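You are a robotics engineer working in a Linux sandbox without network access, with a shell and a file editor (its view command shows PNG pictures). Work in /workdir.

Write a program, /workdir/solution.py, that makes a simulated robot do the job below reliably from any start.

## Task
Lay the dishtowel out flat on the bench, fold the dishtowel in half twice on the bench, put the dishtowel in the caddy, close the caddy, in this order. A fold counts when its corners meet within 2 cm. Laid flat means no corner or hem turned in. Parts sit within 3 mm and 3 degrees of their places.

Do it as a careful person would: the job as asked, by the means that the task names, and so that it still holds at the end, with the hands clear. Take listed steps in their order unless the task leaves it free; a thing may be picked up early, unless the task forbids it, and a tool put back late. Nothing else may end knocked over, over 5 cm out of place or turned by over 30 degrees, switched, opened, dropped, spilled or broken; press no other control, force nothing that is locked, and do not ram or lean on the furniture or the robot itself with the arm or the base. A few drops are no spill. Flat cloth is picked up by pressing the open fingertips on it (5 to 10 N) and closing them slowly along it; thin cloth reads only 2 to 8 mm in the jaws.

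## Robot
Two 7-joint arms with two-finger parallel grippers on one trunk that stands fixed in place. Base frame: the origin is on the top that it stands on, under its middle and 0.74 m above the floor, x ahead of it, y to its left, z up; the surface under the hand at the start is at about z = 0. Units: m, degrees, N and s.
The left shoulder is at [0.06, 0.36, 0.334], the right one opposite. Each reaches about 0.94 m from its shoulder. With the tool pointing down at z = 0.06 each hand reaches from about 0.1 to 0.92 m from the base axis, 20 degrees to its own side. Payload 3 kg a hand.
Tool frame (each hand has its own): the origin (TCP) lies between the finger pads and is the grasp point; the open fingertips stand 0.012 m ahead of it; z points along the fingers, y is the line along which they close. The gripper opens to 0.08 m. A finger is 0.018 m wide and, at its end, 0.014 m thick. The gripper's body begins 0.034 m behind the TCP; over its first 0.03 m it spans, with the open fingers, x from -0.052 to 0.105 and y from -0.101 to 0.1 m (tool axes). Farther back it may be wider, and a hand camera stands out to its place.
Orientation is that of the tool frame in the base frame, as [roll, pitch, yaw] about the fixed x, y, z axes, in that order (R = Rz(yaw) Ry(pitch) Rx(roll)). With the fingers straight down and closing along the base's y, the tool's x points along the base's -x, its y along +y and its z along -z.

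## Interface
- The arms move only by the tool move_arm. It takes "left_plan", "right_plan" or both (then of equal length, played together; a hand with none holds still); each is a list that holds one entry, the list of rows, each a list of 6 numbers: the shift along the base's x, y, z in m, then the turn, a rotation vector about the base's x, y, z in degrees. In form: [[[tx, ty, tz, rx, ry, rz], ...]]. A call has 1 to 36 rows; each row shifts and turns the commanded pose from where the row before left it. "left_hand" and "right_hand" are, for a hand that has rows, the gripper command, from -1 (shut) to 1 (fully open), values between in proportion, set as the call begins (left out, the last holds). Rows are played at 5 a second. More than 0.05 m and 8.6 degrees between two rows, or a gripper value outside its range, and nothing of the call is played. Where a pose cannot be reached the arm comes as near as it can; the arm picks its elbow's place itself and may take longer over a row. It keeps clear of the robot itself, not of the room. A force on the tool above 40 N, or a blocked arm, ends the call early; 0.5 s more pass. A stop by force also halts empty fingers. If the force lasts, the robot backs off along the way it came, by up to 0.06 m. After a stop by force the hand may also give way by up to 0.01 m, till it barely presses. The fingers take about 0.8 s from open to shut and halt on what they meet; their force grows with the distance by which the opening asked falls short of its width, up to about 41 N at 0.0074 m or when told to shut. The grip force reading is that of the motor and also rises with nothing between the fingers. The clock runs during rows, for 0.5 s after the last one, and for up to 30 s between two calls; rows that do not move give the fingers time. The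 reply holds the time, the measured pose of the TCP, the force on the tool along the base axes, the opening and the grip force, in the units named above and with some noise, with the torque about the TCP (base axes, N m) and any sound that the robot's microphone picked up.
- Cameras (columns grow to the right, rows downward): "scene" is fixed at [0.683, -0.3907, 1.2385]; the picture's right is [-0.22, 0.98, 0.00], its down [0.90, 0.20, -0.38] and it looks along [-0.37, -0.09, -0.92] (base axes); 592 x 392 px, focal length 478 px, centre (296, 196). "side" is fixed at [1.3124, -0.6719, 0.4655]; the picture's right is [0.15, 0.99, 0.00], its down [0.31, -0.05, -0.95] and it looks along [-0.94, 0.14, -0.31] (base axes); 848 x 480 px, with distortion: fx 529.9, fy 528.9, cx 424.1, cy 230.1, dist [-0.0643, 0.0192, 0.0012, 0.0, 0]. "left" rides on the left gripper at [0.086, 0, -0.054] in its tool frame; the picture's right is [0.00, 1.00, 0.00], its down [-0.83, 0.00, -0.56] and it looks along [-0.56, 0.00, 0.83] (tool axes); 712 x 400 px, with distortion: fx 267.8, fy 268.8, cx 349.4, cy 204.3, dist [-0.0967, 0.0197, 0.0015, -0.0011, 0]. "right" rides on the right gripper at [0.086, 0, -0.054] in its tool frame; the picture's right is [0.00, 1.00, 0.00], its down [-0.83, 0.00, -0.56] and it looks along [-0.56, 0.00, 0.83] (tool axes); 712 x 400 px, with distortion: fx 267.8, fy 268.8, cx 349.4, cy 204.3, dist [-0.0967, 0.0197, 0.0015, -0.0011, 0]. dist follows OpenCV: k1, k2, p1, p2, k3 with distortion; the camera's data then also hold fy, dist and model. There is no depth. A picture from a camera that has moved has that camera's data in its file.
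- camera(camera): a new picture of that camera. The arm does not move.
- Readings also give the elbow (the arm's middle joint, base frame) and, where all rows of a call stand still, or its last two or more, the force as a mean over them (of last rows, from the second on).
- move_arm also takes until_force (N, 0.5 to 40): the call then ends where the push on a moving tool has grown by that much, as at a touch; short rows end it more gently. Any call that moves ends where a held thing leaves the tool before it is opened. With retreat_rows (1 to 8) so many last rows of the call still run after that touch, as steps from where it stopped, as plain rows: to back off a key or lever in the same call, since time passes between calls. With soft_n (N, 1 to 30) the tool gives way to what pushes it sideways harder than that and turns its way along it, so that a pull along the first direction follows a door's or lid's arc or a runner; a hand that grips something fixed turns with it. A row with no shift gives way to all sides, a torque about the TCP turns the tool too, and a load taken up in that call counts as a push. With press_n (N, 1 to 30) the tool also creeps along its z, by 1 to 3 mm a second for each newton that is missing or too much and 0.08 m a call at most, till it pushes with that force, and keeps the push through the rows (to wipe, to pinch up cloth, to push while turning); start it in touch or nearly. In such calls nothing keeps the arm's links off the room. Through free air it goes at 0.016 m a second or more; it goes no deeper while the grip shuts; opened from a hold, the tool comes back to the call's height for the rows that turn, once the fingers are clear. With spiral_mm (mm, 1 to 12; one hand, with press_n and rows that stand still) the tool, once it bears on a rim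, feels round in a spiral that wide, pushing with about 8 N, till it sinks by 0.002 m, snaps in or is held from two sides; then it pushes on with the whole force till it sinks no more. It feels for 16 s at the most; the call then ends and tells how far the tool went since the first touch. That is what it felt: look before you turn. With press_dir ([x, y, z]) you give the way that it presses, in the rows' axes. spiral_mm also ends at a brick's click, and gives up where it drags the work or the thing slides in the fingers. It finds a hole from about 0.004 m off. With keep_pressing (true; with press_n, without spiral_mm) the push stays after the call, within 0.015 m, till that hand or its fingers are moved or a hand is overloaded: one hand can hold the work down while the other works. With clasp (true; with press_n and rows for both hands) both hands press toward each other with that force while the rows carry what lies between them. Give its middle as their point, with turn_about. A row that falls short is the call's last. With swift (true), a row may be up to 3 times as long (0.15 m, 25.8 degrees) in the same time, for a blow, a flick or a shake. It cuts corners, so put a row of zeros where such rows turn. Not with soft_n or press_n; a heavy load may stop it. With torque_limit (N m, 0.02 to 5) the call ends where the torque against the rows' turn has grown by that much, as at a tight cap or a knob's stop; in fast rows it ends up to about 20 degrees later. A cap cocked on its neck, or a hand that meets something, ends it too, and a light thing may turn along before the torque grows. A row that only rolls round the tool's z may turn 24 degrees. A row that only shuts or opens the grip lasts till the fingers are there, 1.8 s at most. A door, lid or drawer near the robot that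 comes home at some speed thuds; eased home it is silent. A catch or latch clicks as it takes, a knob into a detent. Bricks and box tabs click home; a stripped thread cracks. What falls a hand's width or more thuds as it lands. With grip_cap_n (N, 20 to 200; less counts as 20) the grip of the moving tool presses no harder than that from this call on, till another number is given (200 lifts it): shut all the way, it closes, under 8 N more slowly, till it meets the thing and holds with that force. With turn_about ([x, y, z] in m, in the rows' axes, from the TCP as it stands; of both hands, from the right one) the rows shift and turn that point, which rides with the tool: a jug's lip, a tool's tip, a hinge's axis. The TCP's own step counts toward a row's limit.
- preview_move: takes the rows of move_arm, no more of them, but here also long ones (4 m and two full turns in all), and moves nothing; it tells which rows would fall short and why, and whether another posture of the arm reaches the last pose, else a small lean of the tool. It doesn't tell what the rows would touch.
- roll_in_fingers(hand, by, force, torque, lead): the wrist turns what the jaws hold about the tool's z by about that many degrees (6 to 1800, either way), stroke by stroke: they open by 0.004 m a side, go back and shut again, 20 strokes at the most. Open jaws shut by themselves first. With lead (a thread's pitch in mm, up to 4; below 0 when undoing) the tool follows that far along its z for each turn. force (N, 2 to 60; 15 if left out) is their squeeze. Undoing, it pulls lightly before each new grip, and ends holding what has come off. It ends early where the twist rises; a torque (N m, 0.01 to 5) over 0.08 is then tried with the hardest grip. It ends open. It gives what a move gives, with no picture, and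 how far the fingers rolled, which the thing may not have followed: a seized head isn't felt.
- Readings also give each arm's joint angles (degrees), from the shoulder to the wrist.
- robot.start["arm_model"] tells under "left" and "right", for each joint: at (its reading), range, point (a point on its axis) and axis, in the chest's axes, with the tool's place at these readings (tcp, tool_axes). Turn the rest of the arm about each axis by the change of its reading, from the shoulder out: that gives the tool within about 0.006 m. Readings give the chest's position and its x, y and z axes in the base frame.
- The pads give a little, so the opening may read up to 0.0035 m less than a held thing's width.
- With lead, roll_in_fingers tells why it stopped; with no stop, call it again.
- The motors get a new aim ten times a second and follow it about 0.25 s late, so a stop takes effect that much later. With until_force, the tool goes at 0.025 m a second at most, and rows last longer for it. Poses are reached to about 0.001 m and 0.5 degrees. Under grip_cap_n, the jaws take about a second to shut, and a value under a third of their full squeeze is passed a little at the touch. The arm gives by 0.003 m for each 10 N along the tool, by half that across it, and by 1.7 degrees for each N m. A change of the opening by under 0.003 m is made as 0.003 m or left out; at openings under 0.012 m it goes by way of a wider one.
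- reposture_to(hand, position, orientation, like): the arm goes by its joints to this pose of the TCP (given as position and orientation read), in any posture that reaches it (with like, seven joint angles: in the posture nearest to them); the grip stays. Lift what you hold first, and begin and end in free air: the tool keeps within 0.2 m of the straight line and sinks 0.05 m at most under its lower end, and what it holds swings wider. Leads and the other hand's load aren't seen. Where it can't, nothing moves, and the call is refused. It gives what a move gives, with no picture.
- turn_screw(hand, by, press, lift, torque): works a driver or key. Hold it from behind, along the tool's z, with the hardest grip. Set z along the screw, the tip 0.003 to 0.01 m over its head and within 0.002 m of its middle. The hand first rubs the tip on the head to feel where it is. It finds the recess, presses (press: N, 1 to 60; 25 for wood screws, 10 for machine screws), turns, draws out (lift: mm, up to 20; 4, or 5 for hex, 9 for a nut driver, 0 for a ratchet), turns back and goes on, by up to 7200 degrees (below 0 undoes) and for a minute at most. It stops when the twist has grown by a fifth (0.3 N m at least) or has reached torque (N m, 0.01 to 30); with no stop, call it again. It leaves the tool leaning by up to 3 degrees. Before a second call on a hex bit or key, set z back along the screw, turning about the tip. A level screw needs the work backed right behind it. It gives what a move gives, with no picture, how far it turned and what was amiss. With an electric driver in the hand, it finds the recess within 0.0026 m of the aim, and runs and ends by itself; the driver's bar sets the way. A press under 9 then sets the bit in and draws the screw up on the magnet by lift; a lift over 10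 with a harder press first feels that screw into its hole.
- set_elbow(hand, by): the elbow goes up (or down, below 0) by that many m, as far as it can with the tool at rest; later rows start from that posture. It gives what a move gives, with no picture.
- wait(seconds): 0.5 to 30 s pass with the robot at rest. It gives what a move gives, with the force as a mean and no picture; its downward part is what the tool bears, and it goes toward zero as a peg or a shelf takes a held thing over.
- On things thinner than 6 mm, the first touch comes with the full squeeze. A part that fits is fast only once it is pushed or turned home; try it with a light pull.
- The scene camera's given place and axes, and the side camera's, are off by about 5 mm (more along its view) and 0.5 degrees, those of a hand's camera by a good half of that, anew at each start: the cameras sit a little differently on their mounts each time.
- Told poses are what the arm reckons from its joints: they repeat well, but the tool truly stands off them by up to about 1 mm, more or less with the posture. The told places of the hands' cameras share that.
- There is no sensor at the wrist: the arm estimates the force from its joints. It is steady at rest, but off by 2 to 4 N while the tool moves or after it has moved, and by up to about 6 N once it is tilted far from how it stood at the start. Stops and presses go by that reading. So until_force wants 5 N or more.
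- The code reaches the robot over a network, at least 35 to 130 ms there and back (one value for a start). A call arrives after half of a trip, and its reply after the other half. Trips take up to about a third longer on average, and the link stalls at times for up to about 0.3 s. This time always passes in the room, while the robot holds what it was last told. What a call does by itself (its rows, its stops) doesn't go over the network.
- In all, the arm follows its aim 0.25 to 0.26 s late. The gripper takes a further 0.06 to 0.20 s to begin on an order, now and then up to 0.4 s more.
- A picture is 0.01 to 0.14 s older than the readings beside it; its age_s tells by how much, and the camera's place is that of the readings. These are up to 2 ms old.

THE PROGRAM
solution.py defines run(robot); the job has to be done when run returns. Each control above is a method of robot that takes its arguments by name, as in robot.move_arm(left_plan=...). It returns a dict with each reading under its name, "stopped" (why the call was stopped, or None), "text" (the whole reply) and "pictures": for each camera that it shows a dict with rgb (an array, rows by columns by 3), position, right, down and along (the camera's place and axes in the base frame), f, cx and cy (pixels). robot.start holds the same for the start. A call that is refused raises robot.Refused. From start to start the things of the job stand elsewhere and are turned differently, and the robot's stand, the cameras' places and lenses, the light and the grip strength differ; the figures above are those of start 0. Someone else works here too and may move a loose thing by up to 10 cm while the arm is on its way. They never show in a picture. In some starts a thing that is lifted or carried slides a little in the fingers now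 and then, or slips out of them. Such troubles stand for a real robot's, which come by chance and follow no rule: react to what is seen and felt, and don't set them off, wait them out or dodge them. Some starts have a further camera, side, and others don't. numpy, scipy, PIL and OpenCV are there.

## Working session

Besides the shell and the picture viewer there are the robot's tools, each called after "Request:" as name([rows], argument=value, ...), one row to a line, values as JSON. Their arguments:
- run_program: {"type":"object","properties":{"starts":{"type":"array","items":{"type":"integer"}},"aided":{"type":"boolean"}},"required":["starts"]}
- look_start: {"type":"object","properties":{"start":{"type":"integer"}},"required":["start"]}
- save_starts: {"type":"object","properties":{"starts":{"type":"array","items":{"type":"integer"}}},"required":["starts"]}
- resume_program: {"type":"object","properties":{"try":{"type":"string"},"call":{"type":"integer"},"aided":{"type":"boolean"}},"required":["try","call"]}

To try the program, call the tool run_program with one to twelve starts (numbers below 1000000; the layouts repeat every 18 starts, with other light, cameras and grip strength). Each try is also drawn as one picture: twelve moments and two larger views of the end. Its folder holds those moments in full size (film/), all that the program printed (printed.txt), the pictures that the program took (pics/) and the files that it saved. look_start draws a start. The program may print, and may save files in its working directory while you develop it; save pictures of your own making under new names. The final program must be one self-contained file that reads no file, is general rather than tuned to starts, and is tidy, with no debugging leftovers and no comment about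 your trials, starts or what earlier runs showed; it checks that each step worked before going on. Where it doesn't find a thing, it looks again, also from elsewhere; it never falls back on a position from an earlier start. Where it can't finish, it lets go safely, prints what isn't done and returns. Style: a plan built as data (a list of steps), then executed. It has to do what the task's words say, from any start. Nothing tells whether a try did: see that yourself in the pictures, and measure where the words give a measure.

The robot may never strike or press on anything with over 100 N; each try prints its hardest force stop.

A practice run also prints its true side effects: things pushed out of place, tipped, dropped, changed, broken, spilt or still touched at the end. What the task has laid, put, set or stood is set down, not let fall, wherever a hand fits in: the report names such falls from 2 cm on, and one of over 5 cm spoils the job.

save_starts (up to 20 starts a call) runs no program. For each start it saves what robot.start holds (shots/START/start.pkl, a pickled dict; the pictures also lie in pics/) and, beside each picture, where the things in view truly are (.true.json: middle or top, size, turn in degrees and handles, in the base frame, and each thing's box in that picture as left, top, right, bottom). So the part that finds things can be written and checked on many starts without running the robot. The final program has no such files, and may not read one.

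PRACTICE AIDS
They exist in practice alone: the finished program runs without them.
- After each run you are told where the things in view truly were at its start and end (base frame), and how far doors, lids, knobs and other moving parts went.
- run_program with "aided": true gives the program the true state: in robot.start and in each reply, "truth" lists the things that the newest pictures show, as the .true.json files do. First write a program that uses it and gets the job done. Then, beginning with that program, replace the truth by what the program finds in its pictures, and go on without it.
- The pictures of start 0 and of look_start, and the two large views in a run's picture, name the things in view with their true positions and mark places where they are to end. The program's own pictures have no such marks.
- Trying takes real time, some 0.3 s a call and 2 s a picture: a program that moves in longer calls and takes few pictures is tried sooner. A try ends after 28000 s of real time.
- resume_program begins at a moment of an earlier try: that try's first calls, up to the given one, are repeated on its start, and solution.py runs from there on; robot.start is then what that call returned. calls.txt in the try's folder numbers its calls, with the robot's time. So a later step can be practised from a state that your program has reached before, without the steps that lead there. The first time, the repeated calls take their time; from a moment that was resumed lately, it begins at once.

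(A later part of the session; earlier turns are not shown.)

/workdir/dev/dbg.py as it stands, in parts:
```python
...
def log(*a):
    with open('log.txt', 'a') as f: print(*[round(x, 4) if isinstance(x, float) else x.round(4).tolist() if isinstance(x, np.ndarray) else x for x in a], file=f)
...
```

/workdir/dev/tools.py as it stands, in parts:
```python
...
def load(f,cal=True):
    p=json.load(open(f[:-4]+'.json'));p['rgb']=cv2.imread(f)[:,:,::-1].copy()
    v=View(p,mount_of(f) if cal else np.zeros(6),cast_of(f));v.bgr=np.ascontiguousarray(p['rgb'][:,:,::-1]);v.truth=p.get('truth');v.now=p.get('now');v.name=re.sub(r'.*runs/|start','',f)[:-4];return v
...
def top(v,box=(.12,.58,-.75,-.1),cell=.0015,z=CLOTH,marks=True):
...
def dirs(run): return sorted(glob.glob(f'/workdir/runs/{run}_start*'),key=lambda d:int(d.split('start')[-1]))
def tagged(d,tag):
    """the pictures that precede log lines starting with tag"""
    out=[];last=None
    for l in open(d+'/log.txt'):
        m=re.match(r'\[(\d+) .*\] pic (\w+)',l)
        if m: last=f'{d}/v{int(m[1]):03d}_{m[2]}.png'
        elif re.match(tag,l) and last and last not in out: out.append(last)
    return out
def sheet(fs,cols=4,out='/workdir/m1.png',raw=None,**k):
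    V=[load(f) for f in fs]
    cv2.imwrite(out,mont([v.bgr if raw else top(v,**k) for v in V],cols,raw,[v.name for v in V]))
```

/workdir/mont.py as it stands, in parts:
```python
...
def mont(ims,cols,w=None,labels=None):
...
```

Request:
run_program(starts=[100,101,102,103,104,105,106,107,108,109,110,111], aided=true)

```text
start 100: the program ran to its end; ended at 452 s after 209 calls; force stops 1, the hardest at 40 N; side effects: hand towel is still touched; picture: runs/036_start100/film.png
truly, at the start (base frame, m): dishtowel middle [0.062, -0.774, 0.018], its own corners [[0.093, -0.858, 0.003], [0.164, -0.691, 0.003], [-0.031, -0.69, 0.003], [-0.02, -0.918, 0.003]], 32% lying open; bench top [0.152, -0.235, 0.0], turned 90.0 degrees; towel box top [0.342, 0.06, 0.004], turned 90.0 degrees; caddy lid middle [0.404, -0.651, 0.018], turned -5.0 degrees; caddy middle [0.342, 0.06, 0.028], turned 90.0 degrees
truly, at the end (base frame, m): dishtowel middle [0.461, -0.396, -0.003], its own corners [[0.533, -0.577, 0.004], [0.562, -0.198, -0.059], [0.326, -0.188, 0.001], [0.321, -0.6, 0.015]], 84% lying open; bench top [0.152, -0.235, 0.0], turned 90.0 degrees; towel box top [0.342, 0.06, 0.004], turned 90.0 degrees; caddy lid middle [0.401, -0.809, 0.018], turned 90.0 degrees; caddy middle [0.342, 0.06, 0.028], turned 90.0 degrees; display plinth middle [0.157, -0.395, -0.311], turned 90.0 degrees

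start 101: the program ran to its end; ended at 452 s after 206 calls; force stops 0; side effects: hand towel is still touched; picture: runs/036_start101/film.png
truly, at the start (base frame, m): dishtowel middle [0.089, -0.807, 0.018], its own corners [[0.115, -0.878, 0.003], [0.187, -0.72, 0.003], [-0.006, -0.729, 0.003], [0.018, -0.957, 0.003]], 32% lying open; bench top [0.152, -0.335, 0.0], turned 90.0 degrees; towel box top [0.342, -0.04, 0.004], turned 90.0 degrees; caddy lid middle [0.381, -0.84, 0.018], turned 18.0 degrees; caddy middle [0.342, -0.04, 0.028], turned 90.0 degrees
truly, at the end (base frame, m): dishtowel middle [0.318, -0.402, 0.009], its own corners [[0.406, -0.302, 0.004], [0.226, -0.638, 0.005], [0.488, -0.512, 0.01], [0.314, -0.216, 0.005]], 59% lying open; bench top [0.152, -0.335, 0.0], turned 90.0 degrees; towel box top [0.342, -0.04, 0.004], turned 90.0 degrees; caddy lid middle [0.401, -0.809, 0.018], turned 90.0 degrees; caddy middle [0.342, -0.04, 0.028], turned 90.0 degrees

start 102: the program ran to its end; ended at 454 s after 201 calls; force stops 0; side effects: hand towel is still touched; picture: runs/036_start102/film.png
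truly, at the start (base frame, m): dishtowel middle [0.055, -0.812, 0.019], its own corners [[0.084, -0.898, 0.003], [0.165, -0.741, 0.003], [-0.03, -0.714, 0.003], [-0.026, -0.953, 0.003]], 32% lying open; bench top [0.152, -0.335, 0.0], turned 90.0 degrees; towel box top [0.342, -0.04, 0.004], turned 90.0 degrees; caddy lid middle [0.388, -0.76, 0.018], turned 90.0 degrees; caddy middle [0.342, -0.04, 0.028], turned 90.0 degrees
truly, at the end (base frame, m): dishtowel middle [0.482, -0.388, 0.008], its own corners [[0.308, -0.574, 0.003], [0.475, -0.201, 0.003], [0.558, -0.228, 0.005], [0.536, -0.548, 0.003]], 73% lying open; bench top [0.152, -0.335, 0.0], turned 90.0 degrees; towel box top [0.342, -0.04, 0.004], turned 90.0 degrees; caddy lid middle [0.343, -0.83, 0.018], turned 94.0 degrees; caddy middle [0.342, -0.04, 0.028], turned 90.0 degrees

start 103: the program ran to its end; ended at 454 s after 215 calls; force stops 0; side effects: hand towel on the floor; picture: runs/036_start103/film.png
truly, at the start (base frame, m): dishtowel middle [0.094, -0.846, 0.019], its own corners [[0.108, -0.934, 0.003], [0.207, -0.785, 0.003], [0.013, -0.745, 0.003], [-0.001, -0.966, 0.004]], 30% lying open; bench top [0.152, -0.335, 0.0], turned 90.0 degrees; towel box top [0.342, -0.04, 0.004], turned 90.0 degrees; caddy lid middle [0.352, -0.787, 0.018], turned -7.0 degrees; caddy middle [0.342, -0.04, 0.028], turned 90.0 degrees
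truly, at the end (base frame, m): dishtowel middle [0.562, -0.475, -0.724], its own corners [[0.402, -0.595, -0.737], [0.617, -0.272, -0.737], [0.508, -0.437, -0.732], [0.589, -0.538, -0.738]], 40% lying open; bench top [0.152, -0.335, 0.0], turned 90.0 degrees; towel box top [0.342, -0.04, 0.004], turned 90.0 degrees; caddy lid middle [0.402, -0.811, 0.018], turned 90.0 degrees; caddy middle [0.342, -0.04, 0.028], turned 90.0 degrees

start 104: the program ran to its end; ended at 452 s after 217 calls; force stops 0; side effects: hand towel is still touched; picture: runs/036_start104/film.png
truly, at the start (base frame, m): dishtowel middle [0.07, -0.833, 0.018], its own corners [[0.109, -0.907, 0.003], [0.154, -0.734, 0.003], [-0.037, -0.771, 0.003], [0.025, -0.987, 0.003]], 31% lying open; bench top [0.152, -0.335, 0.0], turned 90.0 degrees; towel box top [0.342, -0.04, 0.004], turned 90.0 degrees; caddy lid middle [0.362, -0.816, 0.018], turned 173.0 degrees; caddy middle [0.342, -0.04, 0.028], turned 90.0 degrees
truly, at the end (base frame, m): dishtowel middle [0.308, -0.42, 0.01], its own corners [[0.275, -0.226, 0.019], [0.405, -0.453, 0.009], [0.268, -0.679, 0.002], [0.484, -0.362, 0.013]], 54% lying open; bench top [0.152, -0.335, 0.0], turned 90.0 degrees; towel box top [0.342, -0.04, 0.004], turned 90.0 degrees; caddy lid middle [0.399, -0.81, 0.018], turned -90.0 degrees; caddy middle [0.342, -0.04, 0.028], turned 90.0 degrees; display plinth middle [0.157, -0.495, -0.311], turned 90.0 degrees

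start 105: the program ran to its end; ended at 418 s after 215 calls; force stops 0; side effects: none; picture: runs/036_start105/film.png
truly, at the start (base frame, m): dishtowel middle [0.103, -0.791, 0.019], its own corners [[0.12, -0.873, 0.003], [0.219, -0.728, 0.003], [0.024, -0.692, 0.003], [-0.003, -0.909, 0.003]], 31% lying open; bench top [0.152, -0.235, 0.0], turned 90.0 degrees; towel box top [0.342, 0.06, 0.004], turned 90.0 degrees; caddy lid middle [0.347, -0.703, 0.018], turned 177.0 degrees; caddy middle [0.342, 0.06, 0.028], turned 90.0 degrees
truly, at the end (base frame, m): dishtowel middle [0.325, 0.056, 0.015], its own corners [[0.426, 0.112, 0.013], [0.424, 0.12, 0.016], [0.403, 0.147, 0.013], [0.426, 0.136, 0.007]], 28% lying open; bench top [0.152, -0.235, 0.0], turned 90.0 degrees; caddy lid middle [0.341, 0.058, 0.065], turned -91.0 degrees

start 106: the program ran to its end; ended at 452 s after 213 calls; force stops 0; side effects: hand towel is still touched; picture: runs/036_start106/film.png
truly, at the start (base frame, m): dishtowel middle [0.065, -0.84, 0.019], its own corners [[0.098, -0.911, 0.003], [0.153, -0.746, 0.003], [-0.04, -0.764, 0.003], [-0.017, -0.975, 0.004]], 31% lying open; bench top [0.152, -0.335, 0.0], turned 90.0 degrees; towel box top [0.342, -0.04, 0.004], turned 90.0 degrees; caddy lid middle [0.361, -0.727, 0.018], turned 7.0 degrees; caddy middle [0.342, -0.04, 0.028], turned 90.0 degrees
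truly, at the end (base frame, m): dishtowel middle [0.38, -0.377, 0.004], its own corners [[0.527, -0.573, 0.003], [0.511, -0.198, 0.003], [0.235, -0.185, 0.005], [0.237, -0.583, 0.012]], 94% lying open; bench top [0.152, -0.335, 0.0], turned 90.0 degrees; towel box top [0.341, -0.04, 0.004], turned 90.0 degrees; caddy lid middle [0.401, -0.811, 0.018], turned 90.0 degrees; caddy middle [0.341, -0.04, 0.028], turned 90.0 degrees

start 107: the program ran to its end; ended at 452 s after 228 calls; force stops 0; side effects: none; picture: runs/036_start107/film.png
truly, at the start (base frame, m): dishtowel middle [0.091, -0.832, 0.018], its own corners [[0.109, -0.912, 0.003], [0.201, -0.764, 0.003], [0.008, -0.744, 0.003], [0.009, -0.956, 0.003]], 30% lying open; bench top [0.152, -0.335, 0.0], turned 90.0 degrees; towel box top [0.342, -0.04, 0.004], turned 90.0 degrees; caddy lid middle [0.393, -0.824, 0.018], turned -106.0 degrees; caddy middle [0.342, -0.04, 0.028], turned 90.0 degrees
truly, at the end (base frame, m): dishtowel middle [0.326, -0.042, 0.016], its own corners [[0.429, 0.022, 0.017], [0.433, 0.012, 0.02], [0.403, 0.038, 0.023], [0.445, 0.017, 0.007]], 28% lying open; bench top [0.152, -0.335, 0.0], turned 90.0 degrees; caddy lid middle [0.342, -0.04, 0.065], turned -90.0 degrees; caddy middle [0.342, -0.039, 0.028], turned 90.0 degrees

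start 108: the program ran to its end; ended at 452 s after 210 calls; force stops 0; side effects: none; picture: runs/036_start108/film.png
truly, at the start (base frame, m): dishtowel middle [0.088, -0.811, 0.018], its own corners [[0.085, -0.896, 0.003], [0.211, -0.769, 0.003], [0.028, -0.698, 0.003], [-0.042, -0.906, 0.004]], 32% lying open; bench top [0.152, -0.335, 0.0], turned 90.0 degrees; towel box top [0.342, -0.04, 0.004], turned 90.0 degrees; caddy lid middle [0.385, -0.894, 0.018], turned 159.0 degrees; caddy middle [0.342, -0.04, 0.028], turned 90.0 degrees
truly, at the end (base frame, m): dishtowel middle [0.465, -0.397, -0.005], its own corners [[0.562, -0.199, -0.072], [0.562, -0.6, -0.056], [0.323, -0.6, 0.003], [0.332, -0.187, 0.003]], 82% lying open; bench top [0.152, -0.335, 0.0], turned 90.0 degrees; towel box top [0.342, -0.04, 0.004], turned 90.0 degrees; caddy lid middle [0.385, -0.894, 0.018], turned 159.0 degrees; caddy middle [0.342, -0.04, 0.028], turned 90.0 degrees

start 109: the program ran to its end; ended at 334 s after 169 calls; force stops 0; side effects: none; picture: runs/036_start109/film.png
truly, at the start (base frame, m): dishtowel middle [0.083, -0.719, 0.018], its own corners [[0.127, -0.78, 0.003], [0.159, -0.612, 0.003], [-0.033, -0.658, 0.003], [0.028, -0.878, 0.003]], 34% lying open; bench top [0.152, -0.235, 0.0], turned 90.0 degrees; towel box top [0.342, 0.06, 0.004], turned 90.0 degrees; caddy lid middle [0.391, -0.618, 0.018], turned 14.0 degrees; caddy middle [0.342, 0.06, 0.028], turned 90.0 degrees
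truly, at the end (base frame, m): dishtowel middle [0.326, 0.061, 0.016], its own corners [[0.428, 0.128, 0.011], [0.428, 0.134, 0.016], [0.413, 0.133, 0.03], [0.43, 0.124, 0.007]], 26% lying open; bench top [0.152, -0.235, 0.0], turned 90.0 degrees; caddy lid middle [0.34, 0.058, 0.065], turned 90.0 degrees

start 110: the program ran to its end; ended at 459 s after 226 calls; force stops 0; side effects: hand towel is still touched; picture: runs/036_start110/film.png
truly, at the start (base frame, m): dishtowel middle [0.108, -0.677, 0.018], its own corners [[0.122, -0.755, 0.003], [0.22, -0.614, 0.003], [0.026, -0.585, 0.003], [0.001, -0.792, 0.003]], 31% lying open; bench top [0.152, -0.235, 0.0], turned 90.0 degrees; towel box top [0.342, 0.06, 0.004], turned 90.0 degrees; caddy lid middle [0.364, -0.649, 0.018], turned 167.0 degrees; caddy middle [0.342, 0.06, 0.028], turned 90.0 degrees
truly, at the end (base frame, m): dishtowel middle [0.489, -0.368, 0.202], its own corners [[0.535, -0.558, 0.079], [0.52, -0.161, 0.108], [0.468, -0.224, 0.295], [0.475, -0.511, 0.306]], 27% lying open; bench top [0.152, -0.235, 0.0], turned 90.0 degrees; towel box top [0.342, 0.06, 0.004], turned 90.0 degrees; caddy lid middle [0.402, -0.809, 0.018], turned -90.0 degrees

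start 111: the program ran to its end; ended at 457 s after 221 calls; force stops 0; side effects: hand towel is still touched; picture: runs/036_start111/film.png
truly, at the start (base frame, m): dishtowel middle [0.064, -0.778, 0.018], its own corners [[0.075, -0.857, 0.003], [0.177, -0.714, 0.003], [-0.012, -0.671, 0.003], [-0.061, -0.88, 0.004]], 32% lying open; bench top [0.152, -0.335, 0.0], turned 90.0 degrees; towel box top [0.342, -0.04, 0.004], turned 90.0 degrees; caddy lid middle [0.391, -0.8, 0.018], turned 3.0 degrees; caddy middle [0.342, -0.04, 0.028], turned 90.0 degrees
truly, at the end (base frame, m): dishtowel middle [0.461, -0.395, 0.206], its own corners [[0.461, -0.221, 0.268], [0.473, -0.461, 0.078], [0.454, -0.556, 0.279], [0.481, -0.331, 0.055]], 24% lying open; bench top [0.152, -0.335, 0.0], turned 90.0 degrees; towel box top [0.342, -0.04, 0.004], turned 90.0 degrees; caddy lid middle [0.402, -0.821, 0.018], turned 91.0 degrees; caddy middle [0.342, -0.04, 0.028], turned 90.0 degrees
```

```bash
cd /workdir && ./sm 036
```

```text
100 t=450.4 !19:fingers missed their hold! (32%) H45/44 T13 S39 FORW S28 (69%) BACK* S32 (100%) FORW* S32 (82%) FORCE BACK* S33 (101%) FORW* S32 (82%) BACK* S33 (100%) FORW* S33 (83%) !203:towel does not lie flat! (83%)
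101 t=451.4 (32%) H46/45 T4 S41 FORW S30 (82%) H47/46 T104 (49%) H44/43 T4 S40 FORW !123:stopped in row 3 (right): held t<the held thing left the to>! (54%) H45/45 T3 S38 FORW S30 (60%) !179:stopped in row 3 (right): held t<the held thing left the to>! (61%) H45/44 T2 S37
102 t=452.7 !19:fingers missed their hold! (32%) H42/41 T114 (40%) H40/39 (44%) H47/46 T3 S42 FORW S32 (84%) H46/46 T2 S42 FORW !137:left fell short<the arm would meet the oth>! (57%) H46/45 T109 (52%) H45/45 T3 S39 FORW S31
103 t=453.8 (30%) H37/36 (32%) H45/45 T2 S41 !78:towel did not come taut! (28%) H43/42 T4 !105:stopped in row 8 (left): held th<the held thing left the to>! (37%) H45/45 T3 S40 FORW S29 !165:towel is not to be found! !179:towel is not to be found! !193:towel is not to be found! !207:towel is not to be found!
104 t=450.5 (32%) H42/41 T2 S36 S31 S37 !88:no long hem came to! (62%) H43/42 T3 S34 FORW S30 (32%) H41/41 (45%) NOTE miss (45%) H40/39 (47%) H48/47 T3 S43
105 t=417.8 (31%) H44/44 T5 S39 FORW S30 (85%) BACK* S33 (102%) |89:fold once| (102%) |100:fold again| (53%) SPREAD 2 [[-27,-9],[-16,-8]] |114:put caddy| (27%) SPREAD 4 =28 (27%) SPREAD 4 =28 (26%) SPREAD 5 =42 |142:put place| !184:caddy does not stay where it is ! |185:put place| SPREAD 6 =43 |199:close caddy| LID height 0.0022 SPREAD 9 =42 |214:take away|
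106 t=450.3 (32%) H47/46 T1 S42 S39 NOTE miss BACK S33 (89%) FORW* S32 (82%) H47/45 T105 (60%) H43/42 T2 S37 FORW S30 (66%) NOTE miss !182:left holds nothing! (66%) BACK* S32 (100%)
107 t=450.8 (30%) H33/33 (48%) H48/47 T3 S41 S41 BACK S31 (100%) FORW* S33 (82%) BACK* S32 (101%) |137:fold once| (101%) |148:fold again| (49%) SPREAD 2 [[3,6],[-16,6]] |161:put caddy| (26%) SPREAD 4 =29 (26%) SPREAD 4 =29 (26%) SPREAD 5 =47 |189:put place| SPREAD 6 =47 |202:close caddy| !210:fingers missed their hold! |213:close caddy|
108 t=451.4 (32%) H44/44 T112 (49%) H49/47 T105 (41%) H47/47 T103 (48%) H47/46 T2 S40 FORW S30 (73%) H47/46 T6 S41 FORW S30 (71%) BACK* S31 (99%) FORW* S32 (80%)
109 t=333.5 (34%) H47/46 T3 S42 FORW S31 (83%) BACK* S32 (101%) |88:fold once| (101%) |99:fold again| (51%) SPREAD 2 [[1,-6],[8,-8]] |112:put caddy| (25%) SPREAD 4 =12 (25%) SPREAD 4 =12 (25%) SPREAD 5 =18 |140:put place| SPREAD 6 =19 |153:close caddy| LID height 0.0022 SPREAD 9 =19 |168:take away|
110 t=455.4 (31%) H45/45 T4 S39 FORW S29 (64%) H46/47 T102 (54%) H44/44 T101 (50%) H43/43 T2 S33 S32 S31 !164:no long hem came to! (52%) H47/47 T2 S36 FORW S33 (69%) BACK*
111 t=453.3 (33%) H47/47 T108 (40%) H47/46 T117 (45%) H47/46 T8 S39 FORW !103:left fell short<the arm would meet the oth>! (27%) H41/40 (38%) H39/39 (41%) H40/39 (45%) H40/37 (48%) H43/43 T2 !195:there is no room for at towel! (51%) H48/47 T2
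```

```bash
cd /workdir && cat dev/tools.py && cat mont.py && cat lg
```

```text
import sys,glob,json,re,os
sys.path.insert(0,'/workdir')
from mont import mont
exec(open('/workdir/src/a_motion.py').read()+open('/workdir/src/b_vision.py').read())
def mount_of(f):
    try: t=open(os.path.dirname(f)+'/log.txt').read()
    except OSError: return np.zeros(6)
    m=re.findall(r'MOUNT (\[.*?\])',t)
    return np.array(json.loads(m[-1]))/1000 if m and f.endswith('right.png') else np.zeros(6)
_casts={}
def cast_of(f):
    g=sorted(glob.glob(os.path.dirname(f)+'/v*_'+f.split('_')[-1]))[0]
    if g not in _casts: _casts[g]=colour_cast({'rgb':cv2.imread(g)[:,:,::-1]}) if 'side' not in g else np.ones(3)
    return _casts[g]
def load(f,cal=True):
    p=json.load(open(f[:-4]+'.json'));p['rgb']=cv2.imread(f)[:,:,::-1].copy()
    v=View(p,mount_of(f) if cal else np.zeros(6),cast_of(f));v.bgr=np.ascontiguousarray(p['rgb'][:,:,::-1]);v.truth=p.get('truth');v.now=p.get('now');v.name=re.sub(r'.*runs/|start','',f)[:-4];return v
def thing(v,name='dishtowel'):
    t=v.truth
    if isinstance(t,dict): t=t['things']
    for x in t or []:
        if x['name']==name: return x
def top(v,box=(.12,.58,-.75,-.1),cell=.0015,z=CLOTH,marks=True):
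    im=v.from_above(v.bgr,(box[0],box[2]),(box[1],box[3]),z,cell)
    im=np.clip(im*(190/max(np.percentile(im,80),1)),0,255).astype(np.uint8)
    t=thing(v)
    if t and marks:
        for i,c in enumerate(t['own_corners']):
            q=v.on_level(v.sights(v.project(np.array([c]))),z)[0]
            q=(int((q[1]-box[2])/cell),int((q[0]-box[0])/cell));cv2.circle(im,q,2,(0,0,255),-1);cv2.putText(im,str(i),(q[0]+3,q[1]),0,.4,(255,0,0))
    return im
def dirs(run): return sorted(glob.glob(f'/workdir/runs/{run}_start*'),key=lambda d:int(d.split('start')[-1]))
def tagged(d,tag):
    """the pictures that precede log lines starting with tag"""
    out=[];last=None
    for l in open(d+'/log.txt'):
        m=re.match(r'\[(\d+) .*\] pic (\w+)',l)
        if m: last=f'{d}/v{int(m[1]):03d}_{m[2]}.png'
        elif re.match(tag,l) and last and last not in out: out.append(last)
    return out
def sheet(fs,cols=4,out='/workdir/m1.png',raw=None,**k):
    V=[load(f) for f in fs]
    cv2.imwrite(out,mont([v.bgr if raw else top(v,**k) for v in V],cols,raw,[v.name for v in V]))
import sys,cv2,numpy as np
def mont(ims,cols,w=None,labels=None):
    if w: ims=[cv2.resize(i,(w,int(i.shape[0]*w/i.shape[1])),interpolation=cv2.INTER_AREA if w<i.shape[1] else cv2.INTER_CUBIC) for i in ims]
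    H=max(i.shape[0] for i in ims);W=max(i.shape[1] for i in ims)
    rows=(len(ims)+cols-1)//cols
    out=np.zeros((rows*H,cols*W,3),np.uint8)
    for k,i in enumerate(ims):
        r,c=divmod(k,cols)
        out[r*H:r*H+i.shape[0],c*W:c*W+i.shape[1]]=i
        if labels: cv2.putText(out,str(labels[k]),(c*W+4,r*H+16),0,0.5,(0,0,255),1,cv2.LINE_AA)
    return out
if __name__=='__main__':
    out,cols,w=sys.argv[1],int(sys.argv[2]),int(sys.argv[3])
    fs=sys.argv[4:]
    cv2.imwrite(out,mont([cv2.imread(f) for f in fs],cols,w,[f[-28:] for f in fs]))
#!/bin/bash
sed 's/ rt=[0-9]*//; s/ \(left\|right\)_hand=[-0-9.]*//g; s/, /,/g; s/STOP in row [0-9]* ([a-z ]*): the force on the tool changed.*/TOUCH/' runs/$1/log.txt | cut -c1-${2:-190}
```

```bash
cd /workdir && ./lg 036_start100 230 | sed -n 30,150p
```

```text
[16 t=29.1] R[0.404,-0.65,0.12] F1.5 g49.9/0 j-1 
[17 t=30.0] R[0.403,-0.651,0.057] F1.2 g49.9/0 j-1  
[18 t=31.9] R[0.403,-0.651,0.0287] F0.9 g49.9/0 j-1 until_force=6 
[19 t=33.0] R[0.403,-0.651,0.029] F0.6 g0.0/17 j-1 
TROUBLE Trouble the fingers missed their hold
[20 t=34.4] R[0.403,-0.651,0.029] F0.7 g40.0/0 j-1 
[21 t=35.4] R[0.402,-0.65,0.11] F0.4 g40.0/0 j-3  
STEP make room on the bench
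[22 t=40.7] R[0.384,0.059,0.3] F-0.7 g40.0/0 j45  
[23 t=40.7] pic right [[0.093,-0.858,0.003],[0.164,-0.691,0.003],[-0.031,-0.69,0.003],[-0.02,-0.918,0.003]] 0.32 0.058
  shape caddy True [0.342,0.0602] 0.0255 {'caddy': 0.2,'lid': 12.9}
BOX caddy [0.342,0.0602] 0.0255 err [0.0182,0.2496] 0.0255 z 0.028 0
[24 t=46.0] R[0.443,-0.65,0.301] F-1.5 g40.0/0 j3  
[25 t=46.0] pic right [[0.093,-0.858,0.003],[0.164,-0.691,0.003],[-0.031,-0.69,0.003],[-0.02,-0.918,0.003]] 0.32 0.058
  shape lid True [0.3539,-0.6987] 84.0914 {'caddy': 22.5,'lid': 1.0}
[26 t=47.0] R[0.393,-0.698,0.329] F-1.1 g40.0/0 j-1  
[27 t=47.0] pic right [[0.093,-0.858,0.003],[0.164,-0.691,0.003],[-0.031,-0.69,0.003],[-0.02,-0.918,0.003]] 0.32 0.058
  shape lid True [0.3536,-0.6989] 84.0491 {'caddy': 20.8,'lid': 1.0}
BOX lid [0.3536,-0.6989] 84.0491 err [-0.3533,0.1364] 0.0491 z 0.018 0
[28 t=51.1] R[0.354,-0.699,0.12] F-0.2 g49.9/0 j-1 
[29 t=52.2] R[0.353,-0.699,0.057] F1.4 g49.9/0 j-1  
[30 t=54.0] R[0.3539,-0.6989,0.0281] F1.3 g49.9/0 j-1 until_force=6 
[31 t=55.2] R[0.354,-0.699,0.028] F1.3 g18.0/22 j-1 
[32 t=59.7] R[0.4,-0.81,0.035] F-0.7 g18.0/22 j16  
[33 t=61.6] R[0.4005,-0.8097,0.0285] F1.4 g18.0/22 j17 until_force=6 TOUCH
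[34 t=62.8] R[0.4,-0.81,0.028] F1.1 g49.9/0 j17 
[35 t=64.0] R[0.4,-0.809,0.14] F0.1 g49.9/0 j24  
[36 t=65.4] R[0.44,-0.81,0.299] F-2.4 g49.9/0 j24  
[37 t=65.4] pic right [[0.093,-0.858,0.003],[0.164,-0.691,0.003],[-0.031,-0.69,0.003],[-0.02,-0.918,0.003]] 0.32 0.058
  shape lid True [0.4002,-0.8089] 0.2728 {'caddy': 22.3,'lid': 1.0}
BOX lid [0.4002,-0.8089] 0.2728 err [-0.8016,0.0628] 0.2728 z 0.018 0
STEP lay the towel flat
[38 t=68.5] R[0.39,-0.4,0.31] F-1.5 g49.9/0 j38  
[39 t=68.5] pic right [[0.093,-0.858,0.003],[0.164,-0.691,0.003],[-0.031,-0.69,0.003],[-0.02,-0.918,0.003]] 0.32 0.058
[40 t=71.3] R[0.182,-0.721,0.31] F-0.3 g49.9/0 j8  
[41 t=71.3] pic right [[0.093,-0.858,0.003],[0.164,-0.691,0.003],[-0.031,-0.69,0.003],[-0.02,-0.918,0.003]] 0.32 0.058
[42 t=73.3] R[0.096,-0.793,0.31] F-1.0 g49.9/0 j-0  
[43 t=73.3] pic right [[0.093,-0.858,0.003],[0.164,-0.691,0.003],[-0.031,-0.69,0.003],[-0.02,-0.918,0.003]] 0.32 0.058
TOWEL 0.326 [0.0562,-0.7915] [-0.0021,1.0] 0.2507 0.2131 [1.7,5.7,6.9,8.9,10.3]
TRUE flat? [[93,-858,3],[164,-691,3],[-31,-690,3],[-20,-918,3]] 0.32 0.058
PINCH {'right': [0.011,-0.879,0.016,-73.345,0.0,2.0]}
[44 t=75.9] R[0.01,-0.879,0.111] F0.9 g60.0/0 j-7 
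[45 t=77.5] R[0.01,-0.879,0.071] F0.8 g60.0/0 j-6  
[46 t=81.2] R[0.0102,-0.8804,0.0189] F3.7 g60.0/0 j-4 until_force=5 TOUCH
[47 t=82.5] R[0.0106,-0.8806,0.0179] F8.0 g60.0/1 j-4 press_n=9.00 
[48 t=88.1] R[0.01,-0.881,0.017] F5.3 g6.1/8 j-4 
[49 t=95.2] R[0.411,-0.224,0.546] F0.5 g5.2/22 j36  
[50 t=97.7] L[0.41,0.15,0.189] F3.4 g80.0/0 j-44 
[51 t=97.7] pic left [[0.448,-0.295,0.323],[0.32,-0.239,0.103],[0.46,-0.243,0.19],[0.438,-0.234,0.515]] 0.13 0.557
HANG 0.4511 0.447
[52 t=102.3] R[0.41,-0.696,0.1] F0.9 g5.2/22 j20  
[53 t=104.8] L[0.41,-0.224,0.239] F2.8 g80.0/0 j-28  
[54 t=104.8] pic left [[0.467,-0.536,0.005],[0.323,-0.292,0.019],[0.418,-0.484,0.004],[0.438,-0.706,0.069]] 0.38 0.111
TIP [0.3204,-0.3006] 12.8801 -66.8256 0.4054
PINCH {'left': [0.34,-0.347,0.016,23.174,0.0,-2.0]}
[55 t=110.1] L[0.34,-0.347,0.111] F2.2 g60.0/0 j20 
[56 t=111.0] L[0.34,-0.347,0.042] F0.5 g60.0/0 j21  
[57 t=113.2] L[0.3403,-0.3471,0.019] F4.1 g60.0/0 j20 until_force=5 TOUCH
[58 t=114.6] L[0.3405,-0.3471,0.0175] F7.7 g60.0/0 j20 press_n=9.00 
[59 t=117.3] L[0.34,-0.348,0.018] F8.2 g10.4/20 j20 
[60 t=120.8] L[0.469,-0.234,0.307] F2.5 g9.9/19 j30 R[0.469,-0.551,0.31] F-0.7 g5.2/22 j27  
[61 t=125.5] R[0.4707,-0.6429,0.3093] F-0.9 g5.5/22 j22 until_force=5 TOUCH
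SPAN 0.3982
[62 t=128.7] L[0.286,-0.234,0.046] F0.4 g9.9/19 j24 R[0.284,-0.633,0.045] F-0.9 g5.2/22 j10  
[63 t=129.4] R[0.284,-0.633,0.032] F-0.6 g5.2/22 j8  
[64 t=130.8] R[0.284,-0.634,0.032] F-1.1 g59.7/0 j8 
[65 t=131.8] R[0.284,-0.633,0.111] F-0.7 g59.7/0 j13  
[66 t=133.7] R[0.431,-0.48,0.3] F0.1 g59.7/0 j26  
[67 t=133.7] pic right [[0.456,-0.504,0.003],[0.288,-0.207,0.011],[0.441,-0.339,0.003],[0.251,-0.644,0.003]] 0.52 0.058
  cand [0.4402,-0.3371] flaw 1.5 dist 0.47 off 0.155 seen 0.82 aim 1.00
  cand [0.4566,-0.5037] flaw 2.1 dist 0.80 off 0.171 seen 0.87 aim 1.00
PINCH {'right': [0.407,-0.496,0.016,80.931,0.0,2.0]}
[68 t=136.7] R[0.408,-0.496,0.109] F1.2 g59.7/0 j15 
[69 t=137.6] R[0.407,-0.496,0.041] F0.9 g59.7/0 j9  
[70 t=140.0] R[0.4072,-0.4963,0.0169] F3.0 g59.7/0 j4 until_force=5 TOUCH
[71 t=141.4] R[0.4074,-0.4961,0.0161] F8.5 g59.4/0 j4 press_n=9.00 
[72 t=143.9] R[0.408,-0.496,0.016] F9.5 g4.3/22 j4 
LAY forward first
[73 t=148.3] L[0.32,-0.235,0.329] F0.4 g9.9/19 j36 R[0.32,-0.504,0.327] F-0.5 g4.1/22 j9  
[74 t=150.5] R[0.3203,-0.535,0.3274] F-0.3 g4.1/22 j7 until_force=5 TOUCH
SPAN 0.2892
[75 t=154.4] L[0.556,-0.234,0.035] F1.5 g9.9/19 j17 R[0.554,-0.525,0.036] F-0.2 g4.1/22 j11  
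[76 t=155.2] L[0.555,-0.234,0.028] F2.5 g9.9/19 j17 R[0.554,-0.525,0.028] F1.1 g4.1/22 j11  
[77 t=157.3] L[0.556,-0.233,0.028] F3.8 g60.0/0 j17 R[0.555,-0.525,0.028] F-0.2 g60.3/0 j11 
[78 t=158.3] L[0.555,-0.233,0.11] F1.1 g60.0/0 j20 R[0.555,-0.524,0.11] F-1.0 g60.3/0 j14  
[79 t=162.6] L[0.479,0.4,0.3] F3.8 g60.0/0 j19  
[80 t=164.4] R[0.419,-0.44,0.31] F-1.4 g60.3/0 j16  
[81 t=164.4] pic right [[0.549,-0.57,-0.043],[0.585,-0.197,-0.048],[0.423,-0.158,0.003],[0.308,-0.556,0.003]] 0.72 0.036
[82 t=165.8] R[0.488,-0.364,0.31] F0.0 g60.3/0 j22  
[83 t=165.8] pic right [[0.549,-0.57,-0.043],[0.585,-0.197,-0.048],[0.423,-0.158,0.003],[0.308,-0.556,0.003]] 0.72 0.036
TOWEL 0.6913 [0.4482,-0.365] [0.0749,0.9972] 0.4077 0.2519 [1.1,1.1]
TRUE flat? [[549,-570,-43],[585,-197,-48],[423,-158,3],[308,-556,3]] 0.72 0.036
PINCH {'left': [0.437,-0.205,0.016,16.588,0.0,-2.0]}
[84 t=170.3] L[0.436,-0.206,0.109] F0.2 g60.0/0 j28 
[85 t=171.3] L[0.438,-0.205,0.031] F0.3 g60.0/0 j24  
[86 t=173.0] L[0.4371,-0.205,0.0178] F4.0 g60.0/0 j23 until_force=5 TOUCH
[87 t=174.3] L[0.4373,-0.2053,0.0164] F7.6 g60.0/0 j23 press_n=9.00 
[88 t=176.9] L[0.437,-0.206,0.016] F5.0 g4.9/22 j22 
PINCH {'right': [0.346,-0.524,0.016,-50.025,0.0,2.0]}
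[89 t=178.9] R[0.345,-0.524,0.11] F0.1 g60.3/0 j8 
[90 t=180.0] R[0.347,-0.524,0.031] F1.0 g60.3/0 j8  
[91 t=181.8] R[0.3468,-0.5243,0.0166] F4.2 g60.0/0 j8 until_force=5 TOUCH
[92 t=183.1] R[0.3469,-0.5243,0.0161] F7.9 g60.0/0 j7 press_n=9.00 
[93 t=185.7] R[0.347,-0.524,0.016] F7.6 g4.9/22 j7 
LAY backward again
[94 t=188.3] L[0.48,-0.235,0.329] F1.2 g4.6/22 j33 R[0.48,-0.505,0.329] F-1.6 g4.6/22 j6  
[95 t=191.9] R[0.4798,-0.5695,0.3286] F-0.5 g4.9/22 j3 until_force=5 TOUCH
SPAN 0.3241
[96 t=195.3] L[0.276,-0.233,0.035] F2.5 g4.6/22 j26 R[0.274,-0.56,0.035] F-0.7 g4.9/22 j-6  
[97 t=196.0] L[0.276,-0.234,0.028] F1.1 g4.6/22 j26 R[0.275,-0.56,0.028] F-0.4 g4.9/22 j-6  
[98 t=197.4] L[0.276,-0.234,0.028] F0.9 g59.7/0 j26 R[0.275,-0.56,0.028] F-0.6 g59.7/0 j-6 
[99 t=198.4] L[0.276,-0.233,0.11] F1.7 g59.7/0 j32 R[0.274,-0.561,0.11] F-0.8 g59.7/0 j-7  
[100 t=203.1] L[0.48,0.4,0.301] F2.9 g59.7/0 j16  
[101 t=205.2] R[0.42,-0.44,0.311] F-1.3 g59.7/0 j9  
[102 t=205.2] pic right [[0.515,-0.59,0.003],[0.507,-0.178,0.008],[0.219,-0.188,0.007],[0.247,-0.585,0.004]] 0.98 0.022
TOWEL 1.0042 [0.3677,-0.3855] [-0.013,0.9999] 0.4182 0.2992 [1.4,1.9,2.0,16.8,23.5]
TRUE flat? [[515,-590,3],[507,-178,8],[219,-188,7],[247,-585,4]] 0.98 0.022
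PINCH {'left': [0.474,-0.211,0.016,-42.885,0.0,-2.0]}
[103 t=210.3] L[0.475,-0.211,0.11] F1.6 g59.7/0 j28 
[104 t=212.0] L[0.473,-0.212,0.03] F3.3 g59.7/0 j25  
[105 t=213.6] L[0.4739,-0.2123,0.0163] F6.0 g59.7/0 j24 until_force=5 
```

```bash
cd /workdir && cat > dev/lays.py <<'E'
exec(open('/workdir/dev/tools.py').read())
def lays(d):
    out=[];last=None;pend=None
    for l in open(d+'/log.txt'):
        m=re.match(r'\[(\d+) .*\] pic (\w+)',l)
        if m: last=f'{d}/v{int(m[1]):03d}_{m[2]}.png'
        elif l.startswith('LAY'): pend=l[4:].strip()
        elif l.startswith('TROUBLE'): pend=None
        elif l.startswith('TOWEL') and pend: out.append((last,pend)); pend=None
    return out
if __name__=='__main__':
    L=[x for d in dirs(sys.argv[1]) for x in lays(d) if re.search(sys.argv[2],x[1])]
    V=[load(f) for f,_ in L]
    cv2.imwrite('/workdir/m1.png',mont([top(v,(.15,.62,-.68,-.1),.0017) for v in V],5,None,[v.name+' '+k[:4]+k[-5:] for v,(_,k) in zip(V,L)]))
E
python3 dev/lays.py 036 'first'; cp m1.png m2.png; python3 dev/lays.py 036 'again'
```

```text
(no output)
```

View /workdir/m2.png

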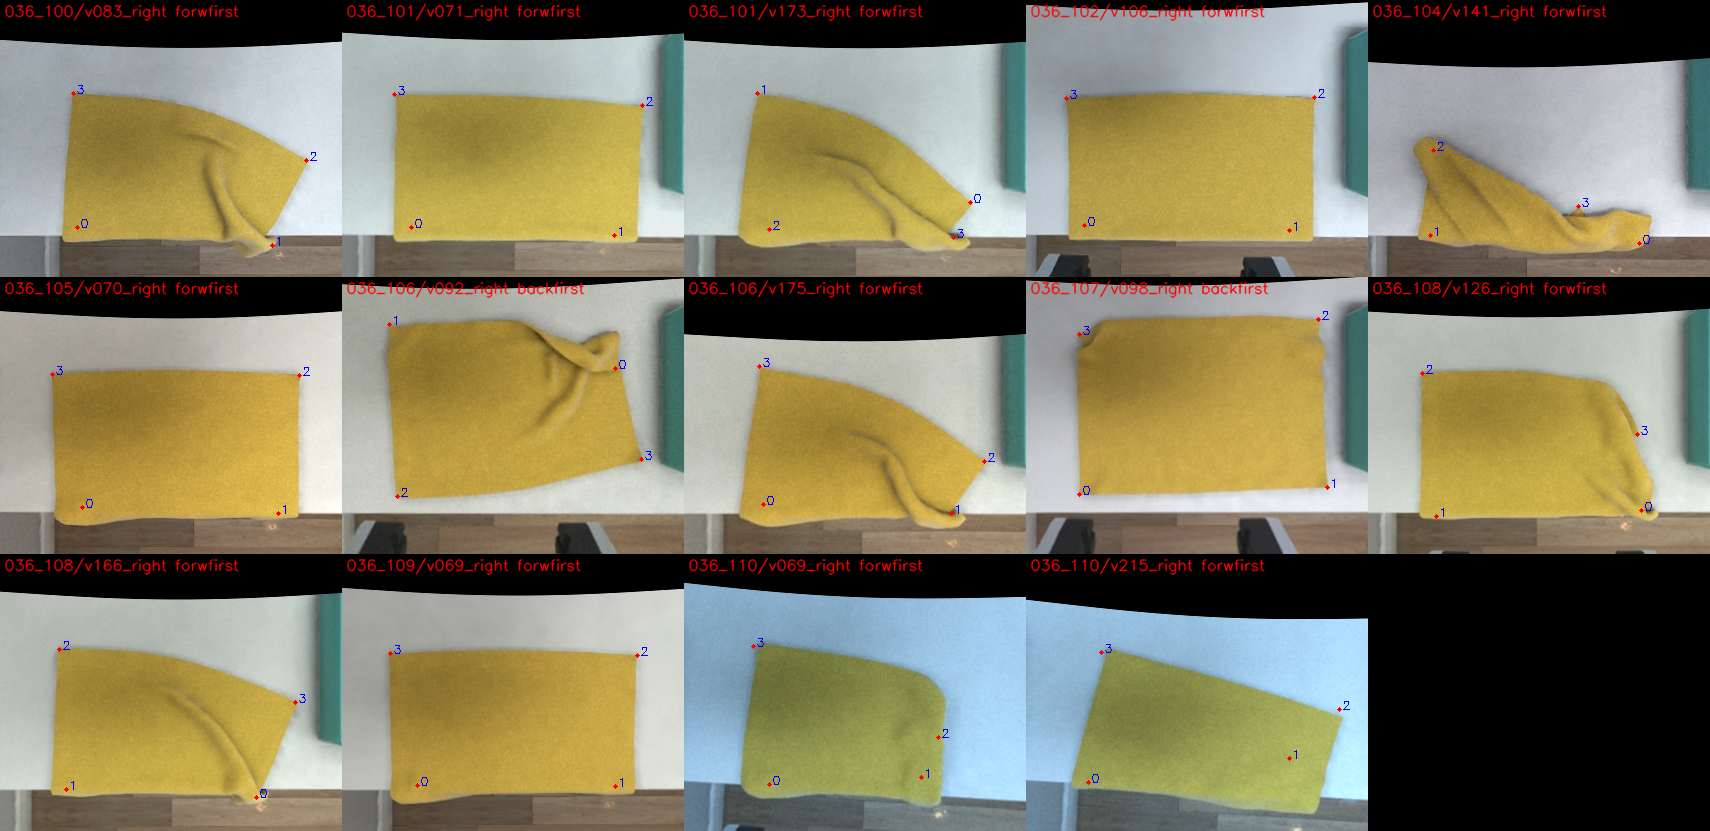

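View /workdir/m1.png

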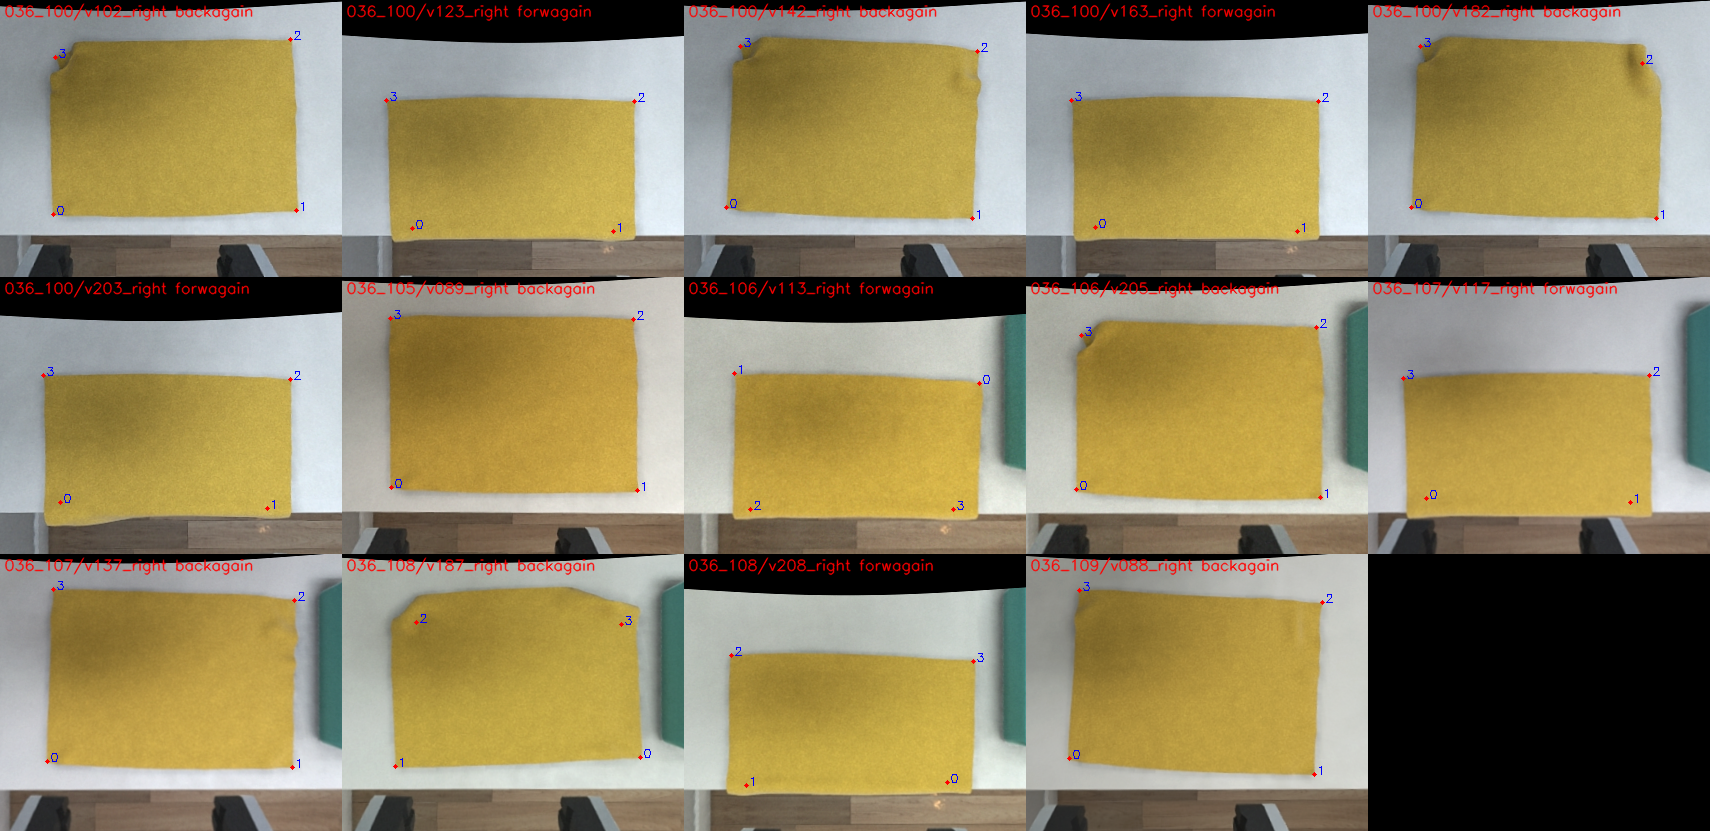

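```bash
cd /workdir && ./lg 036_start103 210 | sed -n '/^\[13[0-9] /,/^\[158 /p' | head -60; ls runs/036_start103/film | head -20
```

```text
[130 t=277.2] L[0.348,-0.361,0.016] F7.9 g4.8/28 j-8 
[131 t=280.8] L[0.469,-0.234,0.306] F0.6 g4.6/28 j-6 R[0.469,-0.537,0.31] F0.0 g12.6/24 j-68  
[132 t=286.4] R[0.4691,-0.6492,0.3094] F0.0 g13.2/26 j-98 until_force=5 TOUCH
SPAN 0.4041
[133 t=289.8] L[0.287,-0.234,0.046] F1.1 g4.6/28 j-2 R[0.285,-0.64,0.045] F-0.1 g13.0/25 j-127  
[134 t=290.5] R[0.285,-0.64,0.032] F1.5 g13.1/25 j-130  
[135 t=292.8] R[0.286,-0.641,0.032] F-0.5 g59.6/0 j-130 
[136 t=294.0] R[0.286,-0.64,0.11] F-0.2 g59.6/0 j-104  
[137 t=296.9] R[0.429,-0.481,0.299] F0.0 g59.6/0 j-116  
[138 t=302.3] R[0.43,-0.48,0.3] F-0.1 g59.6/0 j15 hand=right 
[139 t=302.3] pic right [[0.495,-0.344,0.003],[0.267,-0.677,0.003],[0.42,-0.521,0.004],[0.287,-0.21,0.014]] 0.58 0.057
  cand [0.4192,-0.5207] flaw 1.4 dist 0.78 off 0.133 seen 0.98 aim 1.00
PINCH {'right': [0.371,-0.506,0.016,73.218,0.0,2.0]}
[140 t=305.0] R[0.372,-0.506,0.11] F-0.1 g59.6/0 j-3 
[141 t=305.9] R[0.371,-0.507,0.04] F0.3 g59.6/0 j-2  
[142 t=308.1] R[0.3714,-0.5057,0.0183] F3.7 g59.6/0 j-1 until_force=5 TOUCH
[143 t=309.5] R[0.3719,-0.5059,0.0172] F9.3 g59.6/0 j-1 press_n=9.00 
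[144 t=312.3] R[0.371,-0.506,0.018] F11.2 g8.9/28 j-2 
LAY forward first
[145 t=316.5] L[0.32,-0.235,0.33] F0.6 g4.6/28 j2 R[0.321,-0.501,0.326] F0.0 g7.7/25 j-3  
[146 t=319.1] R[0.3201,-0.5426,0.3271] F0.2 g7.9/25 j-7 until_force=5 TOUCH
SPAN 0.2966
[147 t=322.3] L[0.555,-0.234,0.035] F2.3 g4.6/28 j-4 R[0.556,-0.532,0.036] F0.9 g7.8/26 j-3  
[148 t=323.1] L[0.555,-0.234,0.027] F1.6 g4.6/28 j-4 R[0.556,-0.532,0.028] F1.1 g7.8/25 j-3  
[149 t=329.4] L[0.556,-0.233,0.027] F1.3 g60.0/0 j-4 R[0.554,-0.533,0.028] F0.7 g60.2/0 j-3 
[150 t=330.4] L[0.555,-0.233,0.111] F0.1 g60.0/0 j-3 R[0.555,-0.532,0.11] F0.6 g60.2/0 j-3  
[151 t=334.8] L[0.48,0.4,0.3] F2.1 g60.0/0 j-14  
[152 t=336.5] R[0.42,-0.44,0.31] F-0.2 g60.2/0 j-0  
[153 t=336.5] pic right [[0.402,-0.595,-0.737],[0.617,-0.272,-0.737],[0.508,-0.437,-0.732],[0.589,-0.538,-0.738]] 0.4 -0.681
[154 t=337.6] R[0.39,-0.4,0.31] F0.1 g60.2/0 j2  
[155 t=337.6] pic right [[0.402,-0.595,-0.737],[0.617,-0.272,-0.737],[0.508,-0.437,-0.732],[0.589,-0.538,-0.738]] 0.4 -0.681
[156 t=340.8] R[0.139,-0.75,0.31] F0.4 g60.2/0 j-32  
[157 t=340.8] pic right [[0.402,-0.595,-0.737],[0.617,-0.272,-0.737],[0.508,-0.437,-0.732],[0.589,-0.538,-0.738]] 0.4 -0.681
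[158 t=346.4] R[0.391,-0.0,0.31] F0.4 g60.2/0 j23  
00_0s.png
01_25s.png
02_41s.png
03_69s.png
04_94s.png
05_125s.png
06_152s.png
07_194s.png
08_253s.png
09_319s.png
10_378s.png
11_454s.png
```

```bash
cd /workdir && python3 - <<'E'
exec(open('dev/tools.py').read())
fs=[]
for d in dirs('036'):
    for f in tagged(d,'  cand'): fs.append(f)
print(len(fs))
sheet(fs[:25],5,box=(.15,.62,-.75,-.13),cell=.0018)
E
```

```text
30
```

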